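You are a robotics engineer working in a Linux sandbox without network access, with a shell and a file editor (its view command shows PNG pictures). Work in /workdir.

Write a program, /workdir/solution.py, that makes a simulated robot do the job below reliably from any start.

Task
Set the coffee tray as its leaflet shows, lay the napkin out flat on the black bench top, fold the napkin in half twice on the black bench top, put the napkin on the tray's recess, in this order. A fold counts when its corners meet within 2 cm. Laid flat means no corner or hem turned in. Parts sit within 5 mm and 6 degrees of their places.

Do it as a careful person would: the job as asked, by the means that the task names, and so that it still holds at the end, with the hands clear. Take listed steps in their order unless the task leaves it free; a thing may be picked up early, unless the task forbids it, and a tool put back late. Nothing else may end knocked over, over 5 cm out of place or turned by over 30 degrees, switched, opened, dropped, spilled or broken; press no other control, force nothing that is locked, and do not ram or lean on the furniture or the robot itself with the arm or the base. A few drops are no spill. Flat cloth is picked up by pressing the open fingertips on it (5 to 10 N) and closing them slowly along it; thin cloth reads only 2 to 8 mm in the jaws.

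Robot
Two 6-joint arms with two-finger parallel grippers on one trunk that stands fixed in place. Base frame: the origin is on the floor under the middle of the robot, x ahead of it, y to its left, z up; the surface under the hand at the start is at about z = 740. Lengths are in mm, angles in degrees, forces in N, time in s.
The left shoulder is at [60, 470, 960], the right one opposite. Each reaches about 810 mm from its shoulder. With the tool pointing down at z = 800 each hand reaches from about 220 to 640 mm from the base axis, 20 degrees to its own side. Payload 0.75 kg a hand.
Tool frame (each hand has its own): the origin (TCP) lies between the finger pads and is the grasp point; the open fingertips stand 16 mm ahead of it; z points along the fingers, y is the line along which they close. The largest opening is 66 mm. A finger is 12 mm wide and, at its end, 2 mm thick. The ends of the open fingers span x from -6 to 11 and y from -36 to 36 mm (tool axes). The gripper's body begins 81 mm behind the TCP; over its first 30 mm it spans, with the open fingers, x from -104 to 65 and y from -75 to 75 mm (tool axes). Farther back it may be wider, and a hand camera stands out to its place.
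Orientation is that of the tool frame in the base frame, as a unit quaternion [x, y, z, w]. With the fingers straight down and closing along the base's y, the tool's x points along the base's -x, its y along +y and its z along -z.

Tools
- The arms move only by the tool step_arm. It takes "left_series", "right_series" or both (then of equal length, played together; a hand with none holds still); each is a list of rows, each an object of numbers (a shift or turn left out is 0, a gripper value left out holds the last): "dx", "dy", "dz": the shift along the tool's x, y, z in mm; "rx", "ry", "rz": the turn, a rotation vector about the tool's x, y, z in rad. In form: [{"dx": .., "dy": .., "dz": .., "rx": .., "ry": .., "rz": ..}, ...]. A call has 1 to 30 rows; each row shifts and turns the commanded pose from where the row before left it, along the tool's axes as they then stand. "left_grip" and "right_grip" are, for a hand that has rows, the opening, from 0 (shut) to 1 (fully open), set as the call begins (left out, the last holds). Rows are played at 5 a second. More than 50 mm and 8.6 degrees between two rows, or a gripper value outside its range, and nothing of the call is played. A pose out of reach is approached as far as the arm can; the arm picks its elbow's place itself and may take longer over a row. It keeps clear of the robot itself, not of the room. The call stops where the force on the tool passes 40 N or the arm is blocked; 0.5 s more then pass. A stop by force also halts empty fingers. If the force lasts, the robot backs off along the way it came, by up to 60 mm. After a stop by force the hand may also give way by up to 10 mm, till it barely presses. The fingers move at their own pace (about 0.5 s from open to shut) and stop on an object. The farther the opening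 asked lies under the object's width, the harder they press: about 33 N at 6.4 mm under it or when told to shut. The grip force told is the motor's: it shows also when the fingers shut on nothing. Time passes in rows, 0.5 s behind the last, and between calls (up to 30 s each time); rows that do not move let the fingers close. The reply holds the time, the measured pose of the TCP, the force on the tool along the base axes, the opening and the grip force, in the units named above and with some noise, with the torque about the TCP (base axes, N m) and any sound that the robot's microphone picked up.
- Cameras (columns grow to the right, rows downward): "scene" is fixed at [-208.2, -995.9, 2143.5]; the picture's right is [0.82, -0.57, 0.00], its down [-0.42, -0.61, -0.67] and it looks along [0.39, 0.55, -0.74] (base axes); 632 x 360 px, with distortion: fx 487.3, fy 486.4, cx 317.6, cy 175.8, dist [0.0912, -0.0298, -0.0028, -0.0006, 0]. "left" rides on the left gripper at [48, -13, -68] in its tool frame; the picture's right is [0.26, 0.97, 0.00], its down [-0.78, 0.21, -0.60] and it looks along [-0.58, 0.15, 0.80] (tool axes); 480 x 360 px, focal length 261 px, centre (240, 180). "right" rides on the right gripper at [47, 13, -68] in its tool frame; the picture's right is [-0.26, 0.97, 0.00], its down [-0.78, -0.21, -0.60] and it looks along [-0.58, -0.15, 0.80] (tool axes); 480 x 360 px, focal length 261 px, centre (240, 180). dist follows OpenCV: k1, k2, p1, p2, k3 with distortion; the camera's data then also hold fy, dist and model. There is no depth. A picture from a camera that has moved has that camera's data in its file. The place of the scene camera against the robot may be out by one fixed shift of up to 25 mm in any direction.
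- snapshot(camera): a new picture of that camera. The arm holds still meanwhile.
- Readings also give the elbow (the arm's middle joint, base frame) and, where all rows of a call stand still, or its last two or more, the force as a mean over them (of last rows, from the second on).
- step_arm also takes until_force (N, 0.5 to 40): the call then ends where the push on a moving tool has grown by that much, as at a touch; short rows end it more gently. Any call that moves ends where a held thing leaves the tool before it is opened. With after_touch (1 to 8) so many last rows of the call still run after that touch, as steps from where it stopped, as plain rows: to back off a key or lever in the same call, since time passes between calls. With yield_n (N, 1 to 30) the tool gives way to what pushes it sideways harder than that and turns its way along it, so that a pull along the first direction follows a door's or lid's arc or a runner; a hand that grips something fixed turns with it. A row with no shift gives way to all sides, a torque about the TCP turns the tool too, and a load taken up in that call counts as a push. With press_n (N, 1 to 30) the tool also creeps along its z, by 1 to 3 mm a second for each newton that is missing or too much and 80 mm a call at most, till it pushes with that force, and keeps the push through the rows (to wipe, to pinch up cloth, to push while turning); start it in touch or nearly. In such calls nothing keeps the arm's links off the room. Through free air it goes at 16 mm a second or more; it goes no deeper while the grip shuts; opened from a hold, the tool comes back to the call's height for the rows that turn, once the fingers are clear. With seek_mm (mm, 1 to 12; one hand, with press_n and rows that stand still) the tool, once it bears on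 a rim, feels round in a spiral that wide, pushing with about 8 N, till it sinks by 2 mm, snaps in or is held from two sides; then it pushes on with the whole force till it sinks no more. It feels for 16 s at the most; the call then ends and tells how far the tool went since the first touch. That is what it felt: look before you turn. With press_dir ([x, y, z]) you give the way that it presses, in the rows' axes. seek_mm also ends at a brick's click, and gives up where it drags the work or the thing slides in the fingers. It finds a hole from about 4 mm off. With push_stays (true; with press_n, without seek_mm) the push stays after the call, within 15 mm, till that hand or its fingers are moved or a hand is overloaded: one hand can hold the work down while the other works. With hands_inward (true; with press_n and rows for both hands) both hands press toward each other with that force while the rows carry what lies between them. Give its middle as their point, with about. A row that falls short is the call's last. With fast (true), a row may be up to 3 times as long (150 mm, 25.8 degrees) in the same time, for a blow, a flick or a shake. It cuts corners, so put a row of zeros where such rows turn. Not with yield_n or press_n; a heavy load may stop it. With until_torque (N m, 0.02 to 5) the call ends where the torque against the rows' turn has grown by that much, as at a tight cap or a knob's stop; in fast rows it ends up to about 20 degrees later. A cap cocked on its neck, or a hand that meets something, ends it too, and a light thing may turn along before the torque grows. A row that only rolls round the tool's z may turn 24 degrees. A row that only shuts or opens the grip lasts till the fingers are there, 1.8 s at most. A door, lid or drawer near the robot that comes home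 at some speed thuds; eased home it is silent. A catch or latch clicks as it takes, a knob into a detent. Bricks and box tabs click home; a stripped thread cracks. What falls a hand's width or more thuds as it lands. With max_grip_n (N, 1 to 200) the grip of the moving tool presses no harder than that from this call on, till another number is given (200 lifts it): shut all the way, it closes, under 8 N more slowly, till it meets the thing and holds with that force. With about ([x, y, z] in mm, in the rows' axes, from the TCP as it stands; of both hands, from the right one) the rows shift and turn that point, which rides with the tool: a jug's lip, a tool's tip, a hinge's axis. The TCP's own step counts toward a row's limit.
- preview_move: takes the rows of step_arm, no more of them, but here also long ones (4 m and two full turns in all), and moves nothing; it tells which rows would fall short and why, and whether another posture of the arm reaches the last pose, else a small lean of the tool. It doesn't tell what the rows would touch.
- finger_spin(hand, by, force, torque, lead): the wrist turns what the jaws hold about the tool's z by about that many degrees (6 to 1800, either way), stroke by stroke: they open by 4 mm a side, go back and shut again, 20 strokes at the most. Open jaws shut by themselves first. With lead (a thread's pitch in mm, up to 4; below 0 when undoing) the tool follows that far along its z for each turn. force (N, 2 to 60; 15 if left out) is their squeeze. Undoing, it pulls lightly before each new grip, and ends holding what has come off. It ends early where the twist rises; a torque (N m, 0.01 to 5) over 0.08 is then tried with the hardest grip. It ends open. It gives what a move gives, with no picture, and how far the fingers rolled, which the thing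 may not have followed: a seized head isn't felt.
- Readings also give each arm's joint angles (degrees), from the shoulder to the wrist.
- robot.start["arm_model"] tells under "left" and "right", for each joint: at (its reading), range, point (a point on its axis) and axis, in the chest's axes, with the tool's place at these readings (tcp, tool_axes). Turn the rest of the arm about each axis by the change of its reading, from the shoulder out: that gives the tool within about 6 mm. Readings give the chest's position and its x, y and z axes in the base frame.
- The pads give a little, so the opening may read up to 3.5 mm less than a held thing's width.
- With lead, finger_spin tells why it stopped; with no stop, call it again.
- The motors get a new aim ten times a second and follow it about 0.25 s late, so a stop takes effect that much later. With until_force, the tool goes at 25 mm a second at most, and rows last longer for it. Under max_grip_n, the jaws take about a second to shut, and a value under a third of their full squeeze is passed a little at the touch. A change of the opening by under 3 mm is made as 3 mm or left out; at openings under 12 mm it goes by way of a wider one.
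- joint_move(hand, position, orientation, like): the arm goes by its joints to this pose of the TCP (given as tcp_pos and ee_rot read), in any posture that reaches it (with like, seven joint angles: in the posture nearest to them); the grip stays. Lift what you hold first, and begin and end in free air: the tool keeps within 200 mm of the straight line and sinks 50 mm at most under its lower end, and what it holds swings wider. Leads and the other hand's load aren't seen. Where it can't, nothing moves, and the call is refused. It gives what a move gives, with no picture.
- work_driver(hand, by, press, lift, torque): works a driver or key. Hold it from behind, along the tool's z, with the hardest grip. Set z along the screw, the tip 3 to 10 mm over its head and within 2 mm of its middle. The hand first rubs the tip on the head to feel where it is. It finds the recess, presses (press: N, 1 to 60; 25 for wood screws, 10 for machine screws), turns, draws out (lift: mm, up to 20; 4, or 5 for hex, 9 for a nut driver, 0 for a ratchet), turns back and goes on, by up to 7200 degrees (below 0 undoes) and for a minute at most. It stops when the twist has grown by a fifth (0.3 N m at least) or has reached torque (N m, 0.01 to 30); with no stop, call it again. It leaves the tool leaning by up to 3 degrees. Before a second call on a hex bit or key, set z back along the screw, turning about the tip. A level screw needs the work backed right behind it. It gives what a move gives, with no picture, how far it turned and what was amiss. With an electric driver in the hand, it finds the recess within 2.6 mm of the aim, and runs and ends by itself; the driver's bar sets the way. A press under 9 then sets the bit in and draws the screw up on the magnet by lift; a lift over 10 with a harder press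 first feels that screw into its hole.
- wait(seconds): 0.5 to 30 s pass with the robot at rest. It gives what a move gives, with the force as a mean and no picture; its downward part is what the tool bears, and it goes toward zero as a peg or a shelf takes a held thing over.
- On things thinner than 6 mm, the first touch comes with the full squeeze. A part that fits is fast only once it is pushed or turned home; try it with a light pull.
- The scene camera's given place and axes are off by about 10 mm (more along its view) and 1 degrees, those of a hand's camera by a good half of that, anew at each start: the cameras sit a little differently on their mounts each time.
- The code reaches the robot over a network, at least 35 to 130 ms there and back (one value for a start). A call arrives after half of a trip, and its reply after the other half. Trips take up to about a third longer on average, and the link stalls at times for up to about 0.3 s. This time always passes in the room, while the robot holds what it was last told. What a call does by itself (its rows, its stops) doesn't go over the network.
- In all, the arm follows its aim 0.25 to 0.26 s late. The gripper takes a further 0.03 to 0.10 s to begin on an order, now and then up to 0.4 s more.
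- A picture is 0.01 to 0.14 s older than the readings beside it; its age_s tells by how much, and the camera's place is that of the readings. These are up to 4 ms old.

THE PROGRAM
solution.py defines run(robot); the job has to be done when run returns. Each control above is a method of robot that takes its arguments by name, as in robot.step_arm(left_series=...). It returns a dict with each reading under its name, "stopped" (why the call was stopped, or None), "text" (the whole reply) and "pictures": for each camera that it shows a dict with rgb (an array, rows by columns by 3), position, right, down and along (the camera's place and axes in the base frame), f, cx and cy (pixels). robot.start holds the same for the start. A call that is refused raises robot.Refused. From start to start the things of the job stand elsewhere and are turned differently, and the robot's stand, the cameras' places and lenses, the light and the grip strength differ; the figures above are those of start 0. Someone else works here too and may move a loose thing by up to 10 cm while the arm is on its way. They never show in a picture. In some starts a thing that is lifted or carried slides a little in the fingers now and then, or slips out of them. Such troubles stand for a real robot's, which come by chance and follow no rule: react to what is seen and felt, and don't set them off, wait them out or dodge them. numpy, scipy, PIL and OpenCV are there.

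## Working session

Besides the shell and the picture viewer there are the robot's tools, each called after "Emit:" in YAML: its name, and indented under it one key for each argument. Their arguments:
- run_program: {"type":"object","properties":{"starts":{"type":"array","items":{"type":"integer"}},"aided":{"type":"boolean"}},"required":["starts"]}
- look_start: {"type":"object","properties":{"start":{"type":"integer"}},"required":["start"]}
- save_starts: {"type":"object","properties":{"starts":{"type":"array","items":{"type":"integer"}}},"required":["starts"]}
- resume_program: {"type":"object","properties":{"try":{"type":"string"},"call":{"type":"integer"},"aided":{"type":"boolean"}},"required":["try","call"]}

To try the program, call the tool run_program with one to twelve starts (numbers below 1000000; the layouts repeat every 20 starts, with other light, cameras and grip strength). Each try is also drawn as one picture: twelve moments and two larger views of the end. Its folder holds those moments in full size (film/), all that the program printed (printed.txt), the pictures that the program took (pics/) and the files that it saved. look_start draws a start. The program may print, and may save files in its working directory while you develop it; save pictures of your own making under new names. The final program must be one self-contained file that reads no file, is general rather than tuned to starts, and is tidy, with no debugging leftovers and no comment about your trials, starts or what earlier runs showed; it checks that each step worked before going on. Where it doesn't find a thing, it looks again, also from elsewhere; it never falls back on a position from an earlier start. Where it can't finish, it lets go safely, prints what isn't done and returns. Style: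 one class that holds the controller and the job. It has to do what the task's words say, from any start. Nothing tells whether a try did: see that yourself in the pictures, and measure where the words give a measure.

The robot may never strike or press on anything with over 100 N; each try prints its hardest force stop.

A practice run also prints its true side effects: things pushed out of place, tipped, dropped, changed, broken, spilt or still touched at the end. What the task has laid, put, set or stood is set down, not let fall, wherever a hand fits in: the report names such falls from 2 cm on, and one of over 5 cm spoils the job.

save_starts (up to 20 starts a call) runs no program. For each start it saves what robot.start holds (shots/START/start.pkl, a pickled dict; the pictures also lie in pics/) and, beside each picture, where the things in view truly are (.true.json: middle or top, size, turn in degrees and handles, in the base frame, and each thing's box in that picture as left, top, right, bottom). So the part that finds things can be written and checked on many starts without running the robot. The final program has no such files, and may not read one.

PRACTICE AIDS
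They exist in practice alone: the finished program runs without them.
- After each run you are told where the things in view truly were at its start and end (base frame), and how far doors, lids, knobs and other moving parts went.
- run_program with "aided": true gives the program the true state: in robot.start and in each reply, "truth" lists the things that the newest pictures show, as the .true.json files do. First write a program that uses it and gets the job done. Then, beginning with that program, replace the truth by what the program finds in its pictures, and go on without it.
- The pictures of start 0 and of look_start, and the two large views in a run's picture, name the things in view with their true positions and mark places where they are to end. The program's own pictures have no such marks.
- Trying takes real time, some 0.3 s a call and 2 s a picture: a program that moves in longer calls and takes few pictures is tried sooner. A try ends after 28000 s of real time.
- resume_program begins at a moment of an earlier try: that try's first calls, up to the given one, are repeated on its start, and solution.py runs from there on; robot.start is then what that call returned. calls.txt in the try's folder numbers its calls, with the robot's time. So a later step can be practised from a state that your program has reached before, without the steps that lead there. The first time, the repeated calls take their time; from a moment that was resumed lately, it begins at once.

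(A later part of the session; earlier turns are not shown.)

```bash
cd /workdir; cat src/50_napkin.py src/60_cloth.py
```

```text
    # ---------------------------------------------------------------- seeing the napkin

    def on_bench(self, u, v, height=0.0):
        """A point over the bench, counted from the near right corner of its free part."""
        return self.on_tray([BENCH_FREE[0, 0] + u, BENCH_FREE[0, 1] + v, BENCH_Z + height], self.bench)

    def napkin_view(self, view):
        """Takes the other hand and all that stands on the tray out of a picture's mask."""
        view.free = self.tray_free(view)
        other = OTHER[view.camera]
        position, axes = self.pose(other)
        for piece in self.finger_pieces(self.gap[other]) + [box_corners(*box) for box in BODY_BOXES]:
            self.blank(view, view.free, position + piece @ axes.T)
        return view

    def orange(self, view):
        """How much more orange than the bench each pixel of a picture is; against the tray's oak it takes more."""
        red, green, blue = np.moveaxis(view.rgb + 8, -1, 0)
        beside = view.free.copy()
        self.blank(view, beside, self.on_tray(box_corners([*-TRAY_HALF, BENCH_Z], [*TRAY_HALF, RIM_Z])))
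        tint = np.log(red / blue)
        grey = np.clip(np.percentile(np.append(tint[beside > 0], 0.0), 15) + 0.05, -0.2, 0.15)
        return np.where(beside > 0, 0.55 * (tint - grey), np.log(red / green) - 0.4 * grey - 0.3).astype(np.float32)

    def napkin_outline(self, views, reach_over=90.0, floor=BENCH_Z):
        """The napkin's outline, running anticlockwise; which of it is in sight; its middle; the share of it that shows."""
        grid = self.on_tray(self.level_grid(BENCH_FREE[0] - [40, reach_over], BENCH_FREE[1] + [0, 40], floor + 2, 1.0), self.bench)
        orange = np.full(grid.shape[:2], np.inf)
        self.mosaic = np.zeros(grid.shape) #DEV
        for view in views:
            seen, tint = self.from_above(view, view.free, grid) > 0.99, self.from_above(view, self.orange(view), grid)
            self.mosaic = np.where((seen & (tint < orange + 0.1))[..., None], self.from_above(view, view.rgb, grid), self.mosaic) #DEV
            orange = np.where(seen, np.minimum(orange, tint), orange)
        seen = np.isfinite(orange)
        cloth = ndimage.binary_opening(seen & (orange > 0.22), iterations=1)
        contours = cv2.findContours(cloth.astype(np.uint8), cv2.RETR_EXTERNAL, cv2.CHAIN_APPROX_NONE)[0]
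        contour = max(contours, key=cv2.contourArea, default=None)
        self.picture = np.dstack([cloth, seen, np.clip(np.where(seen, orange, 0), 0, 1)]) * 255.0, grid #DEV
        if contour is None or cv2.contourArea(contour) < 300:
            return None
        columns, rows = contour[:, 0].T
        points = ndimage.gaussian_filter1d(grid[rows, columns], 1.5, axis=0, mode="wrap")
        sighted = ndimage.binary_erosion(seen, iterations=3)[rows, columns]
        run = np.r_[0.0, np.cumsum(length(np.roll(points, -1, 0) - points))]
        even = np.arange(0, run[-1], 1.0)
        points = np.stack([np.interp(even, run[:-1], column) for column in points.T], 1)
        sighted = np.interp(even, run[:-1], sighted) > 0.99
        slices = np.cross(points, np.roll(points, -1, 0))[:, 2] / 2
        middle = at_height(slices @ (points + np.roll(points, -1, 0)) / (3 * slices.sum()), floor)
        order = slice(None, None, 1 if slices.sum() > 0 else -1)
        return Record(points=at_height_all(points[order], floor), sighted=sighted[order], middle=middle,
                      share=abs(slices.sum()) / NAPKIN ** 2)

    @staticmethod
    def napkin_corners(outline, reach=45):
        """The outline's corners, each with its tip, angle, inward direction and the straight runs beside it."""
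        points, count = outline.points, len(outline.points)
        before, after = (unit(np.roll(points, k, 0) - points) for k in (20, -20))
        bend = np.degrees(np.arctan2(np.cross(after, before)[:, 2], np.sum(before * after, 1))) % 360
        corners = []
        for index in np.flatnonzero((bend == ndimage.minimum_filter1d(bend, 31, mode="wrap")) & (bend < 140)):
            if not outline.sighted[(index + np.arange(-25, 26)) % count].all():
                continue
            sides, runs = [], []
            for way in (1, -1):
                side = points[(index + way * np.arange(5, min(300, count // 2))) % count]
                near = side[:reach - 5]
                along = np.linalg.svd(near - near.mean(0), full_matrices=False)[2][0]
                along *= np.sign(along @ (near[-1] - near[0]))
                astray = length(np.cross(side - near.mean(0), along)) > 4.0 + 0.07 * np.arange(len(side))
                sides.append((near.mean(0), along))
                runs.append(5 + int(astray.argmax() if astray.any() else len(side)))
            (a, along_a), (b, along_b) = sides
            angle = np.degrees(np.arccos(np.clip(along_a @ along_b, -1, 1)))
            meet = a + along_a * np.cross(b - a, along_b)[2] / max(np.cross(along_a, along_b)[2], 0.1)
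            tip = meet if length(meet - points[index]) < 6 else points[index]
            corners.append(Record(tip=at_height(tip, BENCH_Z), angle=angle, inward=unit(along_a + along_b), runs=runs,
                                  sides=(along_a, along_b), blunt=length(meet - points[index]), index=index))
        return corners

    @staticmethod
    def frame_of(outline):
        """The least rectangle around an outline.

        It has a middle, axes (away from the robot, and to the left), sizes along these, and corners from the near right
        one anticlockwise; `tips` are the outline's outermost points toward those corners.
        """
        axes = direction(wrap(cv2.minAreaRect(outline.points[:, :2].astype(np.float32))[2], 90) + np.array([0.0, 90.0]))
        local, signs = (outline.points - outline.middle) @ axes.T, np.array([[-1, -1], [1, -1], [1, 1], [-1, 1]])
        middle, size = outline.middle + 0.5 * (local.min(0) + local.max(0)) @ axes, np.ptp(local, axis=0)
        return Record(middle=middle, axes=axes, size=size, corners=middle + 0.5 * signs * size @ axes,
                      tips=outline.points[(local @ signs.T).argmax(0)], outward=unit(signs @ axes))

    def survey_napkin(self):
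        """The napkin's outline, seen from high above by the left hand."""
        middle, ways = (self.on_bench(215, 190), (-50, 25)) if self.gap["right"] > 20 else (self.on_bench(270, 240), (-20, 40))
        ways = sorted(ways, key=lambda way: abs(wrap(way - self.heading.get("left", 0))))
        for shift, reach_over in (([0, 0, 0], 90.0), ([-60, -90, 0], 240.0), ([30, 90, 0], 240.0)):
            views = [self.napkin_view(self.look_down("left", middle + shift, 470, way)) for way in ways]
            outline = self.napkin_outline(views, reach_over)
            self.draw("survey", outline, self.napkin_corners(outline) if outline else []); self.tell("survey %.2f" % (outline.share if outline else 0), self.on_bench(0, 0)) #DEV
            if outline and outline.share > 0.06:
                return outline
        raise self.Trouble("the napkin is not to be seen")

    def outline_near(self, hand, place, distance=270.0):
        """The part of the napkin's outline that a hand sees from near a place."""
        target = place - 20 * unit(at_height(place - self.shoulder(hand), 0))
        outline = self.napkin_outline([self.napkin_view(self.look_down(hand, target, distance))])
        self.draw("near" + hand[0], outline, self.napkin_corners(outline) if outline else [], [place]); self.tell("near", self.on_bench(0, 0)) #DEV
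        return outline

    def folded_outline(self, hand, place, distance):
        """The whole outline of the folded napkin, from two close pictures or, if it lies elsewhere, from more."""
        self.use(hand)
        for _ in range(3):
            outward = bearing(place - self.shoulder(hand))
            views = [self.napkin_view(self.look_down(hand, place, distance, outward + aside)) for aside in (-35, 35)]
            outline = self.napkin_outline(views, 240.0, place[2])
            self.draw("folded", outline); self.tell("folded", self.on_bench(0, 0)) #DEV
            if outline and outline.sighted.mean() > 0.93 and length(outline.middle - place) < 70:
                return outline
            place, distance = (outline.middle if outline else place), distance + 50
        self.use("left")
        return self.survey_napkin()

    # ---------------------------------------------------------------- handling cloth

    def tip(self, hand):
        position, axes = self.pose(hand)
        return position + axes @ TIP

    def leaning(self, hand, tip, heading):
        """Tool pose with the fingertips at or near `tip`, leaning no more than the reach and the hold ask for."""
        outward, slant = bearing(tip - self.shoulder(hand)), 28 * (hand == "right" and self.caught)
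        roll = np.clip(outward - heading, -162, 162)
        leans = sorted(np.arange(-40.0, 95.0), key=lambda lean: abs(lean - slant))
        for short in np.arange(0.0, 300.0, 5.0):
            near = tip - short * direction(outward)
            for lean in leans if short == 0 else np.arange(20.0, 95.0, 3.0):
                axes = tool_axes(outward, lean) @ turn("z", roll)
                q = self.joints_for(hand, near - axes @ TIP, axes)
                if q[1] < JOINT_HIGH[1] - 3 and 32 < q[2] < 150 and abs(q[3]) < 90 and 16 < q[4] < 112:
                    if lean < 20 or self.clearance(near - axes @ TIP, axes, 0) > 4:
                        return near - axes @ TIP, axes
                    if lean > slant:
                        break
        return tip - axes @ TIP, axes

    def steady(self, paths):
        """Smooths joint paths over a hanging cloth's period, so that they do not set it swinging."""
        weights = np.convolve(np.full(5, 0.2), np.full(4, 0.25))
        padded = {hand: np.array([self.joints(hand)] * 7 + path + path[-1:] * 7) for hand, path in paths.items()}
        return {hand: list(np.stack([np.convolve(q, weights, "valid") for q in path.T], 1)) for hand, path in padded.items()}

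    def carry(self, ways, step=26.0, **options):
        """Leads one hand or both along waypoints, each a point and the bearing in which the held cloth leaves it."""
        marks = {}
        for hand, way in ways.items():
            rows = [np.r_[self.tip(hand), self.heading[hand]]]
            for point, inward in way:
                heading = rows[-1][3] + wrap(inward + self.twist[hand] - rows[-1][3])
                roll = heading - bearing(point - self.shoulder(hand))
                rows.append(np.r_[point, heading - 360 * np.sign(roll) * (abs(roll) > 205)])
            marks[hand] = np.array(rows)
        moves = np.array([np.diff(m, axis=0) for m in marks.values()])
        counts = np.maximum(length(moves[..., :3]) / step, np.abs(moves[..., 3]) / 7.0).max(0)
        times = np.concatenate([k + np.arange(1, n + 1) / n for k, n in enumerate(np.ceil(counts + 1e-6))])
        paths = {}
        for hand, m in marks.items():
            samples = np.stack([np.interp(times, np.arange(len(m)), column) for column in m.T], 1)
            first = self.pose(hand)[1]
            rest = spin_vector(self.leaning(hand, m[0, :3], m[0, 3])[1].T @ first)
            paths[hand] = []
            for t, row in zip(times, samples):
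                position, axes = self.leaning(hand, row[:3], row[3])
                tip, axes = position + axes @ TIP, axes @ spin(rest * max(0.0, 1 - t))
                paths[hand].append(self.joints_for(hand, tip - axes @ TIP, axes))
            self.heading[hand] = m[-1, 3]
        return self.follow(self.steady(paths), **options)

    def pivot(self, hand, axes):
        """Turns the tool about its fingertips."""
        tip, start = self.tip(hand), self.pose(hand)[1]
        rotation = spin_vector(axes @ start.T)
        turns = [spin(k * rotation) @ start for k in np.linspace(0, 1, int(length(rotation) / 7) + 2)[1:]]
        return self.follow({hand: [self.joints_for(hand, tip - now @ TIP, now) for now in turns]}, rest=3)

    def pinch_pose(self, hand, point, line, either_way=True):
        """Heading and tool orientation, with level jaws, that reach a point on the bench; nearly along `line`."""
        outward = bearing(point - self.shoulder(hand))
        best = None
        for change, reverse in itertools.product(sorted(range(-90, 91, 6), key=abs), (0, 180)[:1 + either_way]):
            aside = wrap(line + change + reverse - outward)
            for tilt in sorted(range(-45, 52, 3), key=abs) if abs(aside) < 145 else ():
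                axes, cost = tool_axes(outward + aside, tilt), abs(tilt) + 0.5 * abs(change) + 20 * (either_way and abs(aside) > 90)
                if best is not None and cost >= best[0]:
                    break
                at = point - axes @ TIP
                if (all(self.reaches(hand, at + z * UP, axes, 3) for z in (0, 30)) and self.room_beside(hand, at, axes) > 12
                        and self.clearance(at, axes, 46, (), point[2] > BENCH_Z + 3) > 5):
                    best = cost, outward + aside, axes
        return best and best[1:]

    def hover(self, hand, point, axes, gap, height=12.0):
        """Brings the fingertips down to just over a point on the bench."""
        at = point - axes @ TIP
        if length((self.tip(hand) - point)[:2]) > 60 or length(spin_vector(self.pose(hand)[1].T @ axes)) > 25:
            self.swing_to(hand, at + 50 * UP - 30 * axes[:, 2], axes, gap=gap)
        self.line_to(hand, at + (height + 14) * UP, axes, gap=gap)
        self.line_to(hand, at + (height + 1) * UP, axes, step=8, rest=2)
        self.settle(hand, at + height * UP, axes, TIP, within=(2.0, max(1.0, height / 3), 1.0), tries=4)

    def touch_down(self, hand, point, axes, gap, force):
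        """Presses the fingertips on a point of the cloth."""
        self.hover(hand, point, axes, gap)
        self.line_to(hand, point + 3 * UP - axes @ TIP, axes, step=5)
        return self.bear_down(hand, force, point[2] + 2)

    def slide(self, hand, shift, force=0.0, step=10.0, **options):
        """Moves the fingertips level by `shift`, bearing down with the given force."""
        start = self.pose(hand)
        path = self.straight(hand, start, (start[0] + shift, start[1]), step)
        return self.follow({hand: [q + self.give(hand, q, -force * UP) for q in path]}, **options)

    def press_on(self, hand, point, inward, gap, press, either_way=True):
        """Presses the open fingertips on the cloth, so that the pleat between them will run along the bearing `inward`."""
        pose = self.pinch_pose(hand, point, inward, either_way)
        if pose is not None:
            self.heading[hand], axes = pose
            self.twist[hand] = wrap(pose[0] - inward)
            self.touch_down(hand, point, axes, gap, press)
            self.log("press", hand, self.gap[hand], self.tip(hand) - point, self.reply[hand + "_ft_force"], round(inward), round(self.heading[hand]), round(np.degrees(np.arccos(-axes[2, 2])))) #DEV
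        return pose is not None

    def gather(self, hands):
        """Closes the pressing fingertips slowly, then firmly; tells whether they hold a pleat."""
        for force in (7, 200):
            self.play({hand: [self.inverse(hand, *self.command[hand])] for hand in hands}, gap=0, max_grip_n=force)
        self.log("firm", *[(hand, self.gap[hand]) for hand in hands]) #DEV
        return all(0.9 < self.gap[hand] < 15 for hand in hands)

    def pinch(self, hand, point, inward, gap=36.0, press=6.0):
        return self.press_on(hand, point, inward, gap, press) and self.gather([hand])

    def holds_cloth(self, hand):
        return 0.15 < self.gap[hand] < 15

    def let_go(self, hand, gap=36.0):
        """Opens the fingers and draws them off the cloth."""
        self.set_gap(hand, gap)
        position, axes = self.pose(hand)
        self.line_to(hand, position + [0, 0, 50] - 30 * axes[:, 2])

    def ease_off(self, hands, gap=36.0, floor=BENCH_Z):
        """Lets go of cloth that lies down: the fingertips press as they open, which spreads their pleat again."""
        for hand in hands:
            self.bear_down(hand, 3.0, floor + 4)
            self.set_gap(hand, gap)
        for hand in hands:
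            position, axes = self.pose(hand)
            self.line_to(hand, position + 20 * UP - 5 * axes[:, 2], step=8)
            self.line_to(hand, position + 35 * UP - 60 * axes[:, 2])

    def trail(self, hand):
        """Lays the napkin, which hangs from one hand, down along the free bench."""
        self.set_gap(OTHER[hand], OPENING)
        self.use(hand)
        if hand == "left":
            way = [(self.on_bench(130, 140, 380), -135.0), (self.on_bench(290, 310, 8), -135.0)]
        else:
            way = [(self.on_bench(*self.home(), z) + run * direction(30), 30.0) for run, z in ((self.farthest(30), 330), (0, 8))]
        self.carry({hand: way}, rest=1)

    def put_down(self, hands=("left", "right")):
        """Sets down what these hands still hold of the napkin; the right hand then goes out of the way."""
        for _ in range(2):
            holding = [hand for hand in SIDE if self.holds_cloth(hand)]
            if any(self.tip(hand)[2] > BENCH_Z + 45 for hand in holding if hand in hands):
                self.log("ALOFT", holding) #DEV
                if len(holding) == 2:
                    self.lay_down(1, length(self.tip("left") - self.tip("right")) - 5)
                else:
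                    self.trail(holding[0])
        for hand in hands:
            if self.gap[hand] < 20:
                if self.holds_cloth(hand) and self.tip(hand)[2] < BENCH_Z + 20:
                    self.ease_off([hand])
                else:
                    self.let_go(hand)
        if "right" in hands:
            self.caught = False
            self.park("right")

    def drag(self, point, shift, skim=0.0, hand="left"):
        """Draws the napkin along by the shut fingertips, which first skim up to `point` over it."""
        way = unit(shift)
        poses = [self.pinch_pose(hand, place, bearing(way)) for place in (point - skim * way, point + shift)]
        if None in poses:
            return False
        self.heading[hand], axes = max(poses, key=lambda pose: pose[1][2, 2])
        self.hover(hand, point - skim * way, axes, 0, 4.0 if skim else 12.0)
        self.line_to(hand, point + 3 * UP - axes @ TIP, axes, step=10, rest=1)
        self.bear_down(hand, 4.0, point[2] + 2)
        self.slide(hand, shift, 4.0, rest=1)
        self.line_to(hand, self.pose(hand)[0] + 45 * UP)
        return True

    def shift_napkin(self, outline, shift, veer=0.0, hand="left", floor=BENCH_Z):
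        """Draws the napkin along by the edge that leads, so far beside its middle that it turns by about `veer`."""
        way, offsets = unit(shift), outline.points - outline.middle
        inertia = 0.146 * outline.share * NAPKIN ** 2
        lever = np.clip(np.radians(veer) * inertia / length(shift), -100, 100)
        aside = np.where(offsets @ way > 0, np.abs(np.cross(offsets, way)[:, 2] - lever), np.inf)
        offset = offsets[aside.argmin()]
        offset = offset - 22 * unit(offset)
        stroke = shift + lever * length(shift) / inertia * np.cross(UP, offset)
        return self.drag(at_height(outline.middle + offset, floor), stroke, hand=hand)
```

```bash
cd /workdir; cat src/65_spread.py
```

```text
    # ---------------------------------------------------------------- taking hold of the napkin

    @staticmethod
    def corner_flaw(corner):
        """How unlike a true, flat corner of the napkin a corner of its outline is."""
        return min(abs(corner.angle - 89) + 3 * corner.blunt + 0.4 * max(0, 90 - min(corner.runs)), 70)

    @staticmethod
    def hold_point(corner, deeper=0.0):
        """Where both fingers land on the cloth at a corner."""
        return corner.tip + (np.clip(28 / np.tan(np.radians(corner.angle / 2)), 28, 36) + deeper) * corner.inward

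    def within_reach(self, hand, corner, askew=90.0):
        pose = self.pinch_pose(hand, self.hold_point(corner), bearing(corner.inward))
        return pose is not None and abs(wrap(pose[0] - bearing(corner.inward), 180)) <= askew

    def corner_near(self, outline, spot):
        return min(self.napkin_corners(outline), key=lambda c: length(c.tip - spot) + self.corner_flaw(c), default=None)

    def take_corner(self, hand, place, wider=0):
        """Looks at a place from near by, and pinches the napkin at the corner that lies there."""
        for attempt in range(3):
            outline = self.outline_near(hand, place, 270 + 30 * attempt)
            corners = [c for c in self.napkin_corners(outline) if length(c.tip - place) < 45] if outline else []
            corners = [c for c in corners if self.within_reach(hand, c)]
            if corners:
                corner = min(corners, key=lambda c: length(c.tip - place) + 0.3 * self.corner_flaw(c))
                place = corner.tip
                self.log("corner", hand, (corner.tip - self.on_bench(0, 0))[:2].round(), round(corner.angle), corner.runs, round(self.corner_flaw(corner))) #DEV
                if self.pinch(hand, self.hold_point(corner, wider), bearing(corner.inward), 36 + wider, 8 + attempt):
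                    return True
                self.let_go(hand)
                wider += 4
        return False

    def take_two_corners(self, outline, toward):
        """Pinches the near right corner with the right hand, and with the left the corner that lies that way from it."""
        first = self.corner_near(outline, self.on_bench(0, 20))
        second = self.corner_near(outline, first.tip + NAPKIN * direction(toward))
        if not 150 < length(second.tip - first.tip) < NAPKIN + 25:
            return False
        self.use("right")
        return self.take_corner("right", first.tip) and self.take_corner("left", second.tip)

    def home(self):
        """The place on the bench (u, v) where the right hand best holds the napkin's near right corner."""
        v = np.clip(95 - self.on_bench(0, 0)[1], 30, 85)
        return min(45, v - 4), v

    def hem_hold(self, outline, corner):
        """A place on the longer hem of a corner, and the bearing into the cloth there.

        Hung between it and the opposite corner, the napkin's other two corners come to lie apart.
        """
        k = int(np.argmax(corner.runs))
        inward = np.cross(UP, corner.sides[k]) * (1 - 2 * k)
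        point = corner.tip + np.clip(corner.runs[k] - 20, 30, 80) * corner.sides[k] + 24 * inward
        if cv2.pointPolygonTest(outline.points[:, :2].astype(np.float32), tuple(point[:2]), True) < 18:
            return self.hold_point(corner), bearing(corner.inward)
        return point, bearing(inward)

    def lift_napkin(self, outline):
        """Hangs the napkin up high from the left hand: by a hem near a clean corner, or else by its middle."""
        holds = [self.hem_hold(outline, corner) for corner in sorted(self.napkin_corners(outline), key=self.corner_flaw)]
        holds = [hold for hold in holds if self.pinch_pose("left", *hold)][:2] + [(outline.middle, -45.0)]
        top = self.on_bench(100, np.clip(155 - self.on_bench(0, 0)[1], 45, 150), 680)
        for point, inward in holds:
            self.log("kite", (point - self.on_bench(0, 0))[:2].round()); self.tell("from", point) #DEV
            if self.pinch("left", point, inward, 38, 8):
                self.carry({"left": [(point + 70 * UP, inward), (at_height(0.5 * (point + top), BENCH_Z + 400), inward),
                                     (top, bearing(top - self.shoulder("left")))]}, step=32, rest=3)
                if self.holds_cloth("left"):
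                    return True
            self.let_go("left")
        return False

    def lowest_corner(self):
        """Where the napkin's lowest corner hangs under the left hand, as the right hand sees it from two sides; or None."""
        top, slabs, offsets = self.tip("left"), [], []
        for aside in (22, -22):
            axes = tool_axes(bearing(top - self.shoulder("right")) + aside, 48)
            self.swing_to("right", self.aim("right", top - 330 * UP, 310, axes), axes, gap=OPENING, rest=3)
            view = self.snap("right")
            across = np.cross(UP, unit(at_height(top - view.eye, 0)))
            grid = top - np.arange(130.0, 460.0)[:, None, None] * UP + np.arange(-150.0, 150.0)[:, None] * across
            red, green, blue = np.moveaxis(self.from_above(view, view.rgb * view.free[..., None], grid) + 8, -1, 0)
            cloth = ndimage.binary_opening((np.log(red / green) > 0.2) & (np.log(red / blue) > 0.3), iterations=1)
            labels = ndimage.label(cloth)[0]
            sizes = np.bincount(labels[:60].ravel(), minlength=2)[1:]
            rows, columns = np.nonzero(labels == 1 + sizes.argmax())
            self.draw_air(view, grid, rows, columns) #DEV
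            if sizes.max() < 400:
                return None
            low = rows > rows.max() - 22
            ray = unit(grid[rows.max() - 16, int(columns[low].mean())] - view.eye)
            slabs.append(np.eye(3) - np.outer(ray, ray))
            offsets.append(slabs[-1] @ view.eye)
        point = np.linalg.solve(sum(slabs), sum(offsets))
        self.log("lowest", (point - top).round(), round(length(slabs[0] @ point - offsets[0]), 1)); self.tell("low", point) #DEV
        return point if length((point - top)[:2]) < 120 and length(slabs[0] @ point - offsets[0]) < 12 else None

    def level_hold(self, point):
        """A nearly level orientation in which the right hand reaches a point in the air, and its heading; or None."""
        outward = bearing(point - self.shoulder("right"))
        for tilt, aside in itertools.product((90, 82, 74), (32, 24, 16, 0)):
            axes = tool_axes(outward + aside, tilt)
            if all(self.reaches("right", point + off, axes, 4) for off in (0, -55 * UP, -55 * UP - 50 * axes[:, 2])):
                return axes, outward + aside
        return None

    def catch_corner(self):
        """Takes the hanging napkin's lowest corner with the right hand, whose open jaws rise round it."""
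        for _ in range(4):
            point, top = self.lowest_corner(), self.tip("left")
            inward = self.heading["left"] - self.twist["left"]
            hold = point is not None and self.level_hold(point)
            if hold:
                (axes, self.heading["right"]), self.twist["right"] = hold, 0.0
                at = point - 5 * axes[:, 2]
                self.swing_to("right", at - 55 * UP - 50 * axes[:, 2], axes)
                self.line_to("right", at - 45 * UP, axes)
                self.line_to("right", at, axes, step=14, rest=2)
                self.settle("right", at, axes, within=(4.0, 3.0, 5.0), tries=1)
                self.set_gap("right", 0)
                self.log("caught", self.gap["right"], (self.pose("right")[0] - at).round(1), round(length(self.tip("left") - at)), self.joints("right").round()); self.tell("caught", at) #DEV
                self.caught = self.holds_cloth("right")
                if self.caught:
                    return True
                self.line_to("right", at - 55 * UP - 50 * axes[:, 2], axes, gap=OPENING)
            nearer = 30 * unit(at_height(self.shoulder("right") - top, 0)) * (point is not None and not hold)
            self.carry({"left": [(top + nearer, inward + 45)]}, rest=3)
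        return False

    def take_outermost(self, outline, way):
        """Pinches with the left hand the corner that stands out farthest along a bearing."""
        anchor = at_height(self.tip("right"), BENCH_Z)
        corners = [c for c in self.napkin_corners(outline) if length(c.tip - anchor) > 165 and self.within_reach("left", c)]
        corners.sort(key=lambda c: 0.7 * self.corner_flaw(c) - c.tip @ direction(way) + max(length(c.tip - anchor) - 295, 0))
        self.draw("holds", outline, corners, marks=[c.tip for c in corners[:1]]) #DEV
        return bool(corners) and self.take_corner("left", corners[0].tip, 3)

    # ---------------------------------------------------------------- laying the napkin flat

    def hoist(self, spacing, stroke, inward):
        """Lifts the napkin with both hands, and leads the right hand through a stroke with the left one beside it.

        A row of the stroke holds u, v, the height and the bearing of the left hand.  `inward` gives, for the right and
        the left hand, the angle from that bearing at which the cloth leaves it.
        """
        left, right = self.tip("left"), self.tip("right")
        line = stroke[0][3] + wrap(bearing(left - right) - stroke[0][3]) * (length((left - right)[:2]) > 130)
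        first = np.r_[(right - self.on_bench(0, 0))[:2], stroke[0][2], line]
        ways = {"right": [], "left": []}
        for u, v, z, line in [*np.linspace(first, stroke[0], 2 + int(abs(line - stroke[0][3]) / 25)), *stroke[1:]]:
            position, axes = self.leaning("right", self.on_bench(u, v, z), line + inward[0] + self.twist["right"])
            ways["right"].append((position + axes @ TIP, line + inward[0]))
            ways["left"].append((position + axes @ TIP + spacing * direction(line), line + inward[1]))
        self.carry(ways, rest=1)
        return all(map(self.holds_cloth, SIDE))

    def farthest(self, way):
        """How far from its home the right hand can carry the hanging napkin along a bearing."""
        for run in range(330, 0, -10):
            tip = self.on_bench(*self.home(), 300) + run * direction(way)
            if length(tip - self.shoulder("right")) < 792:
                return run

    def stretch(self, side):
        """Hangs the napkin between the hands and draws them apart until it is taut; gives their distance then, or None."""
        (u, v), line = self.home(), 64.0
        spans, pulls = [length(self.tip("left") - self.tip("right")) - 22], []
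        self.hoist(spans[0], [(u + 30, v + 10, 330, line)], (-30.0 * side, -150.0 * side))
        while all(map(self.holds_cloth, SIDE)):
            self.slide("left", 12 * direction(line), step=6, rest=1)
            pulls.append(-direction(line) @ self.reply["left_ft_force"])
            spans.append(length(self.tip("left") - self.tip("right")))
            self.log("pull", round(spans[-1]), round(pulls[-1], 1), round(direction(line) @ self.reply["right_ft_force"], 1), *self.gap.values()) #DEV
            if spans[-1] > 336 or len(pulls) > 1 and (spans[-1] - spans[-2] < 7 or pulls[-1] > np.median(pulls[:-1]) + 2):
                self.tell("taut", self.tip("right")) #DEV
                return spans[-1] - 4
        return None

    def lay_down(self, side, span):
        """Lays the napkin down toward the robot (side 1) or the tray (side -1); gives the bearing of the line between the hands.

        The right hand holds the near right corner, and the left one a place `span` from it.
        """
        (u, v), splay = self.home(), np.interp(span, (280, 350), (45.0, 17.0))
        drop = np.interp(span, (120, 256, 340), (350, 295, 230))
        if side > 0:
            v = np.clip(330 - span * direction(45 + splay)[1], 25, v)
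            first, last = np.array([[u + min(self.farthest(0), drop + 15), v, 45 + splay], [u, v, 45 + splay]])
            low = max(drop - first[0] + u, 6.0)
            ending = [(0.1, 12), (0, 6)] if low < 40 else [(0, low), (0, 25)]
        else:
            far = min(v + self.farthest(90), 290)
            near = np.clip(far - drop - 15, -50, v)
            line = max(np.interp(span, (310, 350), (25.0, 35.0)), np.degrees(np.arcsin(np.clip((80 - near) / span, 0, 1))))
            first, last = np.array([[u - 10, far, line + np.clip(0.3 * (drop + 15 - far + near), 0, 25)], [60, near, line]])
            ending = [(0.12, 55), (0, 50)]
        self.log("LAY", "toward" if side > 0 else "sideways", round(span), *self.gap.values()) #DEV
        stroke = [(0.8, drop + 30), (1, drop + 8), (1, drop), (1, drop - 5), (0.83, drop - 55), *ending]
        self.hoist(span, [np.insert(last + share * (first - last), 2, z) for share, z in stroke], (-side * splay, side * (splay - 180)))
        if ending[-1][1] > 15:
            onward = 20 * direction(last[2] + 90 * side)
            self.carry({"left": [(at_height(self.tip("left"), BENCH_Z + 8) + onward, self.heading["left"] - self.twist["left"])]})
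        self.tell("laid", self.on_bench(0, 0)) #DEV
        return last[2]

    def open_out(self):
        """From the hold on one corner, lays the napkin down folded across, takes a neighbouring corner and lays it out."""
        span = self.stretch(-1)
        for again in (False, True):
            if span and (span > 315 or not again):
                line = self.lay_down(-1, span)
                self.put_down(["left"])
                span = self.take_outermost(self.survey_napkin(), line + np.interp(span, (280, 350), (125, 90))) and self.stretch(1)
        if span:
            self.lay_down(1, span)

    def faults(self, outline):
        """For each corner from the near right one anticlockwise, and the hem after it: above 1 where it is not flat."""
        tips, corners = self.frame_of(outline).tips, []
        hems = length(np.roll(tips, -1, 0) - tips)
        local = outline.points[:, None] - tips
        along = unit(np.roll(tips, -1, 0) - tips)
        inside, share = np.cross(along, local)[..., 2], np.sum(along * local, -1) / hems
        sags = np.where((inside < 70) & (share > 0.25) & (share < 0.75), inside, 0).max(0)
        for tip in tips:
            corner = self.corner_near(outline, tip)
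            corners.append(max(abs(corner.angle - 89) / 18, corner.blunt / 9) if corner and length(corner.tip - tip) < 15 else 2.5)
        self.log("faults %.2f" % outline.share, np.round(corners, 1), hems.round(), sags.round(), length(tips[:2] - tips[2:]).round()) #DEV
        return np.array([corners, np.maximum((NAPKIN - hems) / 19, sags / 10)])

    def smooth_out(self, outline):
        """Draws the napkin's corners outward one by one; gives its outline, and whether it lies flat."""
        drawn, least = np.zeros(4), np.inf
        while True:
            corners, hems = faults = self.faults(outline)
            least = np.minimum(least, faults)
            edges = self.to_tray(outline.points, self.bench)[:, :2].min(0) - BENCH_FREE[0]
            if least.max() < 1 and faults.max() < 1.3 and outline.share > 0.945 and edges[0] > -12 and edges[1] > -3:
                return outline, True
            if least[1].max() > max(3.7 - 0.37 * drawn.sum(), 1.8) or drawn.sum() > 8:
                return outline, False
            frame = self.frame_of(outline)
            short = (np.sqrt(2) * NAPKIN - length(frame.tips - np.roll(frame.tips, 2, 0))) / 18
            need = np.minimum(corners, 2.5) + 0.5 * (hems + np.roll(hems, 1)) + short
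            stroke = np.clip(5 * need.max() + 13, 26, 45)
            ends = self.to_tray(frame.tips + (stroke - 6) * frame.outward, self.bench)[:, :2] - BENCH_FREE[0]
            cramped = (ends[:, 0] < -8) | (ends[:, 1] < 2) | (ends[:, 1] > 380)
            k = int(np.argmax(need - 1.2 * drawn))
            k = next((j % 4 for j in (k, k + 2, k + 1, k + 3) if not cramped[j % 4]), k)
            drawn[k] += 1
            self.log("DRAG", k, need.round(1), cramped * 1, round(stroke)) #DEV
            self.drag(frame.tips[k] - 16 * frame.outward[k], stroke * frame.outward[k], 30.0)
            outline = self.survey_napkin()

    def lay_flat(self):
        """Works the napkin until it lies flat, and gives its outline."""
        for _ in range(12):
            self.put_down()
            outline = self.survey_napkin()
            self.mark("c%d" % self.robot.n) #DEV
            if outline.share > 0.72:
                outline, flat = self.smooth_out(outline)
                if flat:
                    return outline
            if self.lift_napkin(outline) and self.catch_corner():
                self.open_out()
        raise self.Trouble("the napkin could not be laid flat")
```

```bash
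cd /workdir; cat src/70_fold.py src/80_dev.py src/90_run.py; cat exp/n1.py exp/common.py
```

```text
    # ---------------------------------------------------------------- folding

    def middle_line(self, outline):
        """The places at which the right and the left hand pinch the line midway between the near and the far hem."""
        frame = self.frame_of(outline)
        deep, across = frame.axes @ (outline.points - frame.middle).T
        hems = [np.polyfit(across[on], deep[on], 1) for side in (-1, 1) for on in [(side * deep > 90) & (np.abs(across) < 120)]]
        middle = np.mean(hems, 0)
        ends = across[np.abs(deep - np.polyval(middle, across)) < 15]
        return np.array([frame.middle + [np.polyval(middle, end), end] @ frame.axes for end in (ends.min() + 30, ends.max() - 30)])

    def present(self, outline, hold_of, goal):
        """Shifts and turns the flat napkin until the right hand reaches its hold; gives the outline then, or None.

        `hold_of` gives an outline's hold and the pleat's bearing there, and `goal` is where the napkin's middle then lies.
        """
        for attempt in range(5):
            point, inward = hold_of(outline)
            pose = self.pinch_pose("right", point, inward)
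            if pose and abs(wrap(pose[0] - inward, 180)) < 7 + 3 * attempt and outline.share > 0.93:
                return outline
            shift, veer = goal - outline.middle, wrap(self.bench[2] - 3 - bearing(self.frame_of(outline).axes[0]))
            self.log("present", shift.round(), round(veer), "%.2f" % outline.share) #DEV
            if outline.share < 0.93 or not self.shift_napkin(outline, shift, veer):
                return None
            outline = self.survey_napkin()
        return None

    def fold_by_middle(self, outline):
        """Folds the napkin in half: lifted by its middle line, its halves hang side by side and are laid down together."""
        def hold_of(outline):
            right, left = self.middle_line(outline)
            return right, bearing(left - right)

        outline = self.present(outline, hold_of, self.on_bench(152, 168))
        if not outline:
            return False
        holds = dict(zip(("right", "left"), self.middle_line(outline)))
        line, spacing = bearing(holds["left"] - holds["right"]), length(holds["left"] - holds["right"]) + 3
        self.use("right")
        self.log("MIDLINE", (np.array(list(holds.values())) - self.on_bench(0, 0))[:, :2].round().tolist()); self.mark("mid%d" % self.robot.n) #DEV
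        if not (all(self.press_on(hand, point, line, 58, 7, either_way=False) for hand, point in holds.items()) and self.gather(SIDE)):
            self.ease_off([hand for hand in SIDE if self.tip(hand)[2] < BENCH_Z + 20], 58)
            return False
        self.tell("held", self.on_bench(0, 0)) #DEV
        stroke = ((255, 165), (215, 124), (65, 15), (40, 8))
        ways = {hand: [(point + 110 * UP, line), (point + 170 * UP, line),
                       *[(self.on_bench(u, 50 + spacing * (hand == "left"), z), 90) for u, z in stroke]] for hand, point in holds.items()}
        self.carry({hand: way[:3] for hand, way in ways.items()}, rest=2)
        self.tell("hang", self.on_bench(0, 0)); self.log("tips", *[(self.tip(h) - self.on_bench(0, 0)).round() for h in holds], *self.gap.values()) #DEV
        self.carry({hand: way[3:] for hand, way in ways.items()}, rest=2)
        self.tell("down", self.on_bench(0, 0)); self.log("tips", *[(self.tip(h) - self.on_bench(0, 0)).round() for h in holds], *self.gap.values()) #DEV
        held = all(map(self.holds_cloth, SIDE))
        for hand in SIDE:
            self.let_go(hand)
        return held

    def lower_corners(self):
        """The left and right corner that lie on the bench under the held half, as the left hand sees them; or None."""
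        held, corners = self.tip("left"), []
        for heading, lean, outward in ((-110, 8, 135), (-58, -27, 225)):
            self.pivot("left", spin(lean * direction(-15)) @ tool_axes(heading))
            self.heading["left"] = heading
            outline = self.napkin_outline([self.napkin_view(self.snap("left"))], reach_over=15.0)
            if outline is None:
                return None
            ahead = np.where(outline.points[:, 0] < held[0] - 50, outline.points @ direction(outward), -np.inf)
            index = int(ahead.argmax())
            self.draw("laid", outline, marks=[outline.points[index]]) #DEV
            if not outline.sighted[(index + np.arange(-8, 9)) % len(ahead)].all():
                return None
            corners.append(outline.points[index] + 2 * direction(outward))
        self.tell("view", self.on_bench(0, 0)); self.log("lower", (np.array(corners) - self.on_bench(0, 0))[:, :2].round().tolist(), round(length(corners[0] - corners[1]))) #DEV
        return corners

    def fold_by_corners(self, outline, spacing=250.0):
        """Folds the napkin in half: held by its near corners, it is laid down half way and turned back over itself."""
        def hold_of(outline):
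            frame = self.frame_of(outline)
            return frame.tips[0] - 28 * frame.outward[0], bearing(-frame.outward[0])

        outline = self.present(outline, hold_of, self.on_bench(150, 165))
        if not (outline and self.take_two_corners(outline, 90)):
            return False
        for attempt, splay in enumerate((45.0, 25.0, 60.0)):
            stroke = ((50, 200), (0, 305), (0, 300), (0, 295), (50, 240), (165, 125))
            if not self.hoist(spacing, [(u, self.home()[1], z, 90.0) for u, z in stroke], (-splay, splay - 180)):
                return False
            corners = self.lower_corners()
            if corners and abs(length(corners[0] - corners[1]) - NAPKIN) < 18 + 5 * attempt:
                break
        else:
            corners = None
        self.mark("view%d" % self.robot.n) #DEV
        if corners is None:
            self.lay_down(1, spacing)
            return False
        middle, line = np.mean(corners, 0), bearing(corners[0] - corners[1])
        for stroke, step in ((((125, 115), (100, 92), (75, 70)), 26.0), (((60, 58), (45, 45), (32, 20), (27, 7)), 14.0)):
            self.carry({hand: [(middle + back * direction(line - 90) - side * spacing / 2 * direction(line) + z * UP,
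                                line - 90 + 45 * side) for back, z in stroke] for hand, side in SIDE.items()}, step, rest=2)
        self.tell("down", self.on_bench(0, 0)) #DEV
        held = all(map(self.holds_cloth, SIDE))
        self.ease_off(SIDE)
        return held

    def folded_to(self, outline, size):
        """Whether an outline is a clean rectangle of this size."""
        frame = self.frame_of(outline)
        missing = length(frame.corners - frame.tips)
        self.log("SHAPE", frame.size.round(), missing.round(), "fill %.3f" % (outline.share * NAPKIN ** 2 / frame.size.prod()), "turn", round(bearing(frame.axes[0])), "true", self.corner_gaps()) #DEV
        return bool(np.all(np.abs(frame.size - size) < 14) and missing.max() < 22)

    def fold_again(self, outline, hems):
        """Folds the strip in half by its middle line; its hems lie on the far side (1) or the near one (-1)."""
        frame = self.frame_of(outline)
        point, way = frame.middle + [10 * hems, 3] @ frame.axes, bearing(frame.axes[0])
        if not self.pinch("left", point, way, 57, 7):
            return False
        self.tell("mid", self.on_bench(0, 0)) #DEV
        stroke = ((330, 190), (250, 124), (80, 15), (50, 8))
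        self.carry({"left": [(point + 120 * UP, way), (point + 190 * UP, way), (self.on_bench(120, *stroke[0]), 0)]}, rest=2)
        self.tell("hang", self.on_bench(0, 0)) #DEV
        self.carry({"left": [(self.on_bench(120, v, z), 0) for v, z in stroke[1:]]}, rest=2)
        held = self.holds_cloth("left")
        self.let_go("left")
        return held

    def fold_twice(self, outline):
        """Folds the flat napkin twice; gives its outline then, or None where a fold has gone amiss."""
        by_middle = self.pinch_pose("right", self.on_bench(152, 50), 90) is not None
        if not (self.fold_by_middle(outline) if by_middle else self.fold_by_corners(outline)):
            return None
        self.put_down()
        self.mark("f1_%d" % self.robot.n) #DEV
        outline = self.folded_outline("left", self.on_bench(105, 170), 350)
        if not (self.folded_to(outline, (NAPKIN / 2, NAPKIN)) and self.fold_again(outline, 1 if by_middle else -1)):
            return None
        self.mark("f2_%d" % self.robot.n) #DEV
        outline = self.folded_outline("left", self.on_bench(125, 120), 270)
        return outline if self.folded_to(outline, NAPKIN / 2) else None

    # ---------------------------------------------------------------- the napkin's way to the tray

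    def lift_to_recess(self, hand, outline):
        """Takes the folded napkin by the crease that faces the tray, and draws it over the rim into the recess."""
        frame = self.frame_of(outline)
        back, crease, left = frame.axes[1], bearing(frame.axes[0]), direction(90 + self.estimate[TRAY_POSE][2])
        point = frame.middle - (frame.size[1] / 2 - 20) * back
        goal = self.on_tray([RECESS_U, -36.0, RECESS_Z])
        across = getattr(self, "across_crease", 0); crease += across #DEV
        if not self.pinch(hand, point, crease, 40, 10):
            self.let_go(hand)
            return
        way = bearing(left) - 90
        way += across; self.tell("picked", self.on_bench(0, 0)) #DEV
        self.carry({hand: [(point + 30 * UP - 10 * back, crease), (point + 50 * UP - 35 * back, crease),
                           (goal + 70 * left + 42 * UP, way)]}, rest=1)
        self.carry({hand: [(goal + 15 * left + 20 * UP, way), (goal + 10 * UP, way)]}, step=14, rest=2)
        self.tell("brought", self.on_bench(0, 0)) #DEV
        self.ease_off([hand], 40, RECESS_Z + 2)

    def put_in_recess(self, outline):
        """Brings the folded napkin to the middle of the recess; tells whether it lies there, still folded."""
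        middle = self.on_tray([RECESS_U, 0.0, RECESS_Z])
        hand = "left" if length((middle - self.shoulder("left"))[:2]) < 670 else "right"
        for attempt in range(5):
            self.use(hand)
            off = self.to_tray(outline.middle)[:2] - [RECESS_U, 0.0]
            self.log("OFF", off.round()) #DEV
            if length(off) < 14 + 2 * attempt:
                return True
            if off[1] > TRAY_HALF[1] - 30:
                self.lift_to_recess(hand, outline)
            else:
                self.shift_napkin(outline, at_height(middle - outline.middle, 0), 0.0, hand, RECESS_Z)
            outline = self.folded_outline(hand, middle, 280)
            if not self.folded_to(outline, NAPKIN / 2):
                return False
        return False

    def do_napkin(self):
        """Lays the napkin flat, folds it and puts it on the tray, beginning anew where a step goes amiss."""
        for attempt in range(5):
            self.done = [step for step in self.done if step in PARTS]
            outline = self.lay_flat()
            self.done.append("flat")
            self.mark("flat%d" % self.robot.n) #DEV
            outline = self.fold_twice(outline)
            if outline:
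                self.done.append("folded")
                if self.put_in_recess(outline):
                    self.done.append("placed")
                    return
        raise self.Trouble("the napkin's folds did not come out")

    # ---------------------------------------------------------------- the whole job

    def leave(self):
        """Sets down whatever the hands still hold, and takes them clear."""
        for hand in SIDE:
            if 15 < self.gap[hand] < OPENING - 4 and self.reply[hand + "_gripper_force"] > 5:
                self.line_to(hand, at_height(self.pose(hand)[0], BENCH_Z + 15), step=6, until_force=12)
                self.release(hand, OPENING)
        if self.estimate[TRAY_POSE].any():
            self.put_down()
        self.park("left")

    def work(self):
        """Does the job, and prints how it stands."""
        try:
            self.locate_tray()
            for hand in SIDE:
                self.calibrate_arm(hand)
                self.park(hand)
            self.set_tray()
            self.do_napkin()
        except (self.Trouble, self.robot.Refused) as trouble:
            print("Stopped:", trouble)
        self.leave()
        steps = {**{name: "setting the " + name for name in PARTS}, "flat": "laying the napkin flat",
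                 "folded": "folding the napkin", "placed": "putting the napkin on the recess"}
        undone = [words for step, words in steps.items() if step not in self.done]
        print("Not done: %s." % ", ".join(undone) if undone else "The tray is set, and the folded napkin lies on its recess.")
    def log(self, *a): #DEV
        print("%6.1f #%d" % (self.reply.get("time_s", 0), getattr(self.robot, "n", 0)), *a, file=open("log.txt", "a")) #DEV
    def peek(self, tag, camera="scene"): #DEV
        r = self.robot.snapshot(camera=camera) #DEV
        cv2.imwrite("peek_%03d_%s.png" % (self.robot.n, tag), np.asarray(r["pictures"][camera]["rgb"])[..., ::-1]) #DEV
        for t in r.get("truth") or []: #DEV
            if t["name"] == "napkin": self.log("TRUTH", tag, np.array(t["own_corners"]).astype(int).tolist(), t["lies_open"], t["top_z"]) #DEV
    def mark(self, tag, **extra): #DEV
        save(self, self.robot, tag, **extra) #DEV
    def draw(self, tag, outline, corners=(), marks=()): #DEV
        im, grid = self.picture #DEV
        im = np.where(im[..., 1:2] > 0, self.mosaic[..., ::-1] * 1.3, 0).clip(0, 255).astype(np.uint8).copy() #DEV
        px = lambda p: tuple(int(round(v)) for v in (self.to_tray(p) - self.to_tray(grid[0, 0]))[1::-1]) #DEV
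        for p, s in zip(outline.points[::3], outline.sighted[::3]) if outline else (): cv2.circle(im, px(p), 0, (0, 255, 0) if s else (255, 0, 255)) #DEV
        for k in corners: #DEV
            cv2.line(im, px(k.tip), px(k.tip + 22 * k.inward), (255, 255, 0)) #DEV
            cv2.putText(im, "%d %d/%d" % (k.angle, *k.runs), px(k.tip), 0, 0.45, (255, 255, 255)) #DEV
        for p in marks: cv2.circle(im, px(p), 3, (255, 0, 0), -1) #DEV
        cv2.imwrite("map_%03d_%s.png" % (self.robot.n, tag), im) #DEV
    def truth(self, name="napkin"): #DEV
        return next((t for t in self.reply.get("truth") or [] if name in t["name"]), None) #DEV
    def tell(self, tag, origin=(0, 0, 0)): #DEV
        t = self.truth() #DEV
        if t: self.log("TRUTH", tag, (np.array(t["own_corners"]) - origin).astype(int).tolist(), t["lies_open"], t["top_z"]) #DEV
    def true_part(self, name): #DEV
        LONG = dict(glass='small water glass', dish='brass candle dish', pumpkin='mini pumpkin', pot='red sugar pot', jug='little cream jug', saucer='little saucer', cup='green coffee cup', lid='wooden sugar lid', candle='night light candle') #DEV
        t, tray = self.truth(LONG[name]), self.truth("oak coffee tray") #DEV
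        if tray: self.true_tray = tray #DEV
        if not t or not hasattr(self, "true_tray"): return None #DEV
        yaw = t["yaw"] + {"jug": 180, "pumpkin": 90}.get(name, 0) #DEV
        c = np.array([*t["centre"][:2], t["foot_top_z"][0]]) - (8.5 * direction(yaw) if name == "cup" else 0) #DEV
        ty = wrap(self.true_tray["yaw"], 90) #DEV
        return self.on_tray(self.to_tray(c, [*self.true_tray["centre"][:2], ty])), yaw - ty + self.estimate[36], t["tilt"] #DEV
    def miss_of(self, part): #DEV
        t = self.true_part(part.name) #DEV
        return t and "%s y%s t%d" % ((t[0] - part.foot).round(1), "" if part.yaw is None else round(wrap(t[1] - part.yaw, PARTS[part.name].period)), t[2]) #DEV
    def check_parts(self): #DEV
        for n, p in self.parts.items(): #DEV
            t = self.true_part(n) #DEV
            if t and (length(t[0] - p.foot) > 4.5 or t[2] > 3): self.log("!! OFF", n, self.miss_of(p)) #DEV
    def corner_gaps(self): #DEV
        t = self.truth() #DEV
        if t: C = np.array(t["own_corners"]); return sorted(round(length(a - b)) for a, b in itertools.combinations(C, 2)) #DEV
    def draw_air(self, view, grid, rows, columns): #DEV
        im = self.from_above(view, view.rgb, grid)[..., ::-1].clip(0, 255).astype(np.uint8).copy(); m = np.zeros(im.shape[:2], np.uint8); m[rows, columns] = 1 #DEV
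        cv2.drawContours(im, cv2.findContours(m, cv2.RETR_EXTERNAL, cv2.CHAIN_APPROX_NONE)[0], -1, (0, 255, 0)); cv2.imwrite("air_%03d_low.png" % self.robot.n, im) #DEV


def run(robot):
    CoffeeTrayJob(robot).work()
exec(open('/workdir/exp/common.py').read())
class Budget(Exception): pass
LIMIT=[170]
_lift=CoffeeTrayJob.lift_napkin
def lift(J,o):
    if J.robot.n>LIMIT[0]: raise Budget()
    return _lift(J,o)
CoffeeTrayJob.lift_napkin=lift
_ft=CoffeeTrayJob.folded_to
def ft(J,o,size):
    ok=_ft(J,o,size); g=J.corner_gaps(); J.log('VERDICT',ok)
    return ok if g is None else g[1]<30 if np.ndim(size) else g[-1]<40
CoffeeTrayJob.folded_to=ft
def run(robot):
    import traceback,os
    J,x=begin(robot); J.across_crease=90*(int(abs(robot.start['pictures']['scene']['position'][0]))%2); J.log('TY',x.ty,'across',J.across_crease)
    if os.environ.get('DRY')and os.environ.get('AIR'):
        CoffeeTrayJob.smooth_out=lambda J,o:(o,False); low=CoffeeTrayJob.lowest_corner
        CoffeeTrayJob.lowest_corner=lambda J:(low(J),J.tip('left')+[20,10,-350])[1]
    elif os.environ.get('DRY'):
        CoffeeTrayJob.folded_to=lambda J,o,s:(_ft(J,o,s),True)[1]; CoffeeTrayJob.smooth_out=lambda J,o:(o,True)
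    try: J.do_napkin(); J.log('RESULT done')
    except Budget: J.log('RESULT budget')
    except Exception: J.log('RESULT',traceback.format_exc()[-600:])
    J.leave()
class X:
    def __init__(s,J,robot): s.J=J; s.robot=robot; s.ty=round((J.estimate[35]+72)/100)*100-72
    def W(s,p):
        "truth -> calibrated world"
        return s.J.on_tray(np.array(p,float)-[460,s.ty,0])
    def tc(s): return s.W(s.J.truth()['own_corners'])
    def uv(s,tag):
        J=s.J; o=J.on_bench(0,0); t=J.truth(); J.log(tag,(s.tc()-o).round().astype(int).tolist(),t['lies_open'],t['top_z']-740,'tips',[(J.tip(h)-o).round().astype(int).tolist() for h in('right','left')],[J.gap[h] for h in('right','left')])
def begin(robot):
    "calibrated job with virtual parts"
    import os,json
    robot=Rec(robot)
    if os.environ.get('DRY'):
        J,_=restore(CoffeeTrayJob,robot,*os.environ['DRY'].split())
        return J,X(J,robot)
    key=lambda s:'%.0f %.0f %.0f'%tuple(np.round(s['pictures']['scene']['position']))
    known=json.load(open('/workdir/dev/cal.json'))
    if key(robot.start) in known:
        J,_=restore(CoffeeTrayJob,robot,known[key(robot.start)],'cal'); J.note(robot.start); J.command=dict(J.reading); J.adrift=set(SIDE); J.heading={}
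        J.park('right')
    else:
        J=CoffeeTrayJob(robot); J.locate_tray()
        for h in SIDE: J.calibrate_arm(h); J.park(h)
        J.done=list(PARTS); J.parts={n:J.place_of(n) for n in PARTS}; J.mark('cal')
    return J,X(J,robot)
def variant():
    import os
    L=open('/workdir/dev/queue.txt').read().split('\n')
    if not os.environ.get('DRY'): open('/workdir/dev/queue.txt','w').write('\n'.join(L[1:]))
    return L[0].split()
def spread4(x,tag):
    C=x.tc(); x.uv(tag); x.J.log(tag,'SPREAD',round(max(length(a-b) for a in C for b in C)))
```

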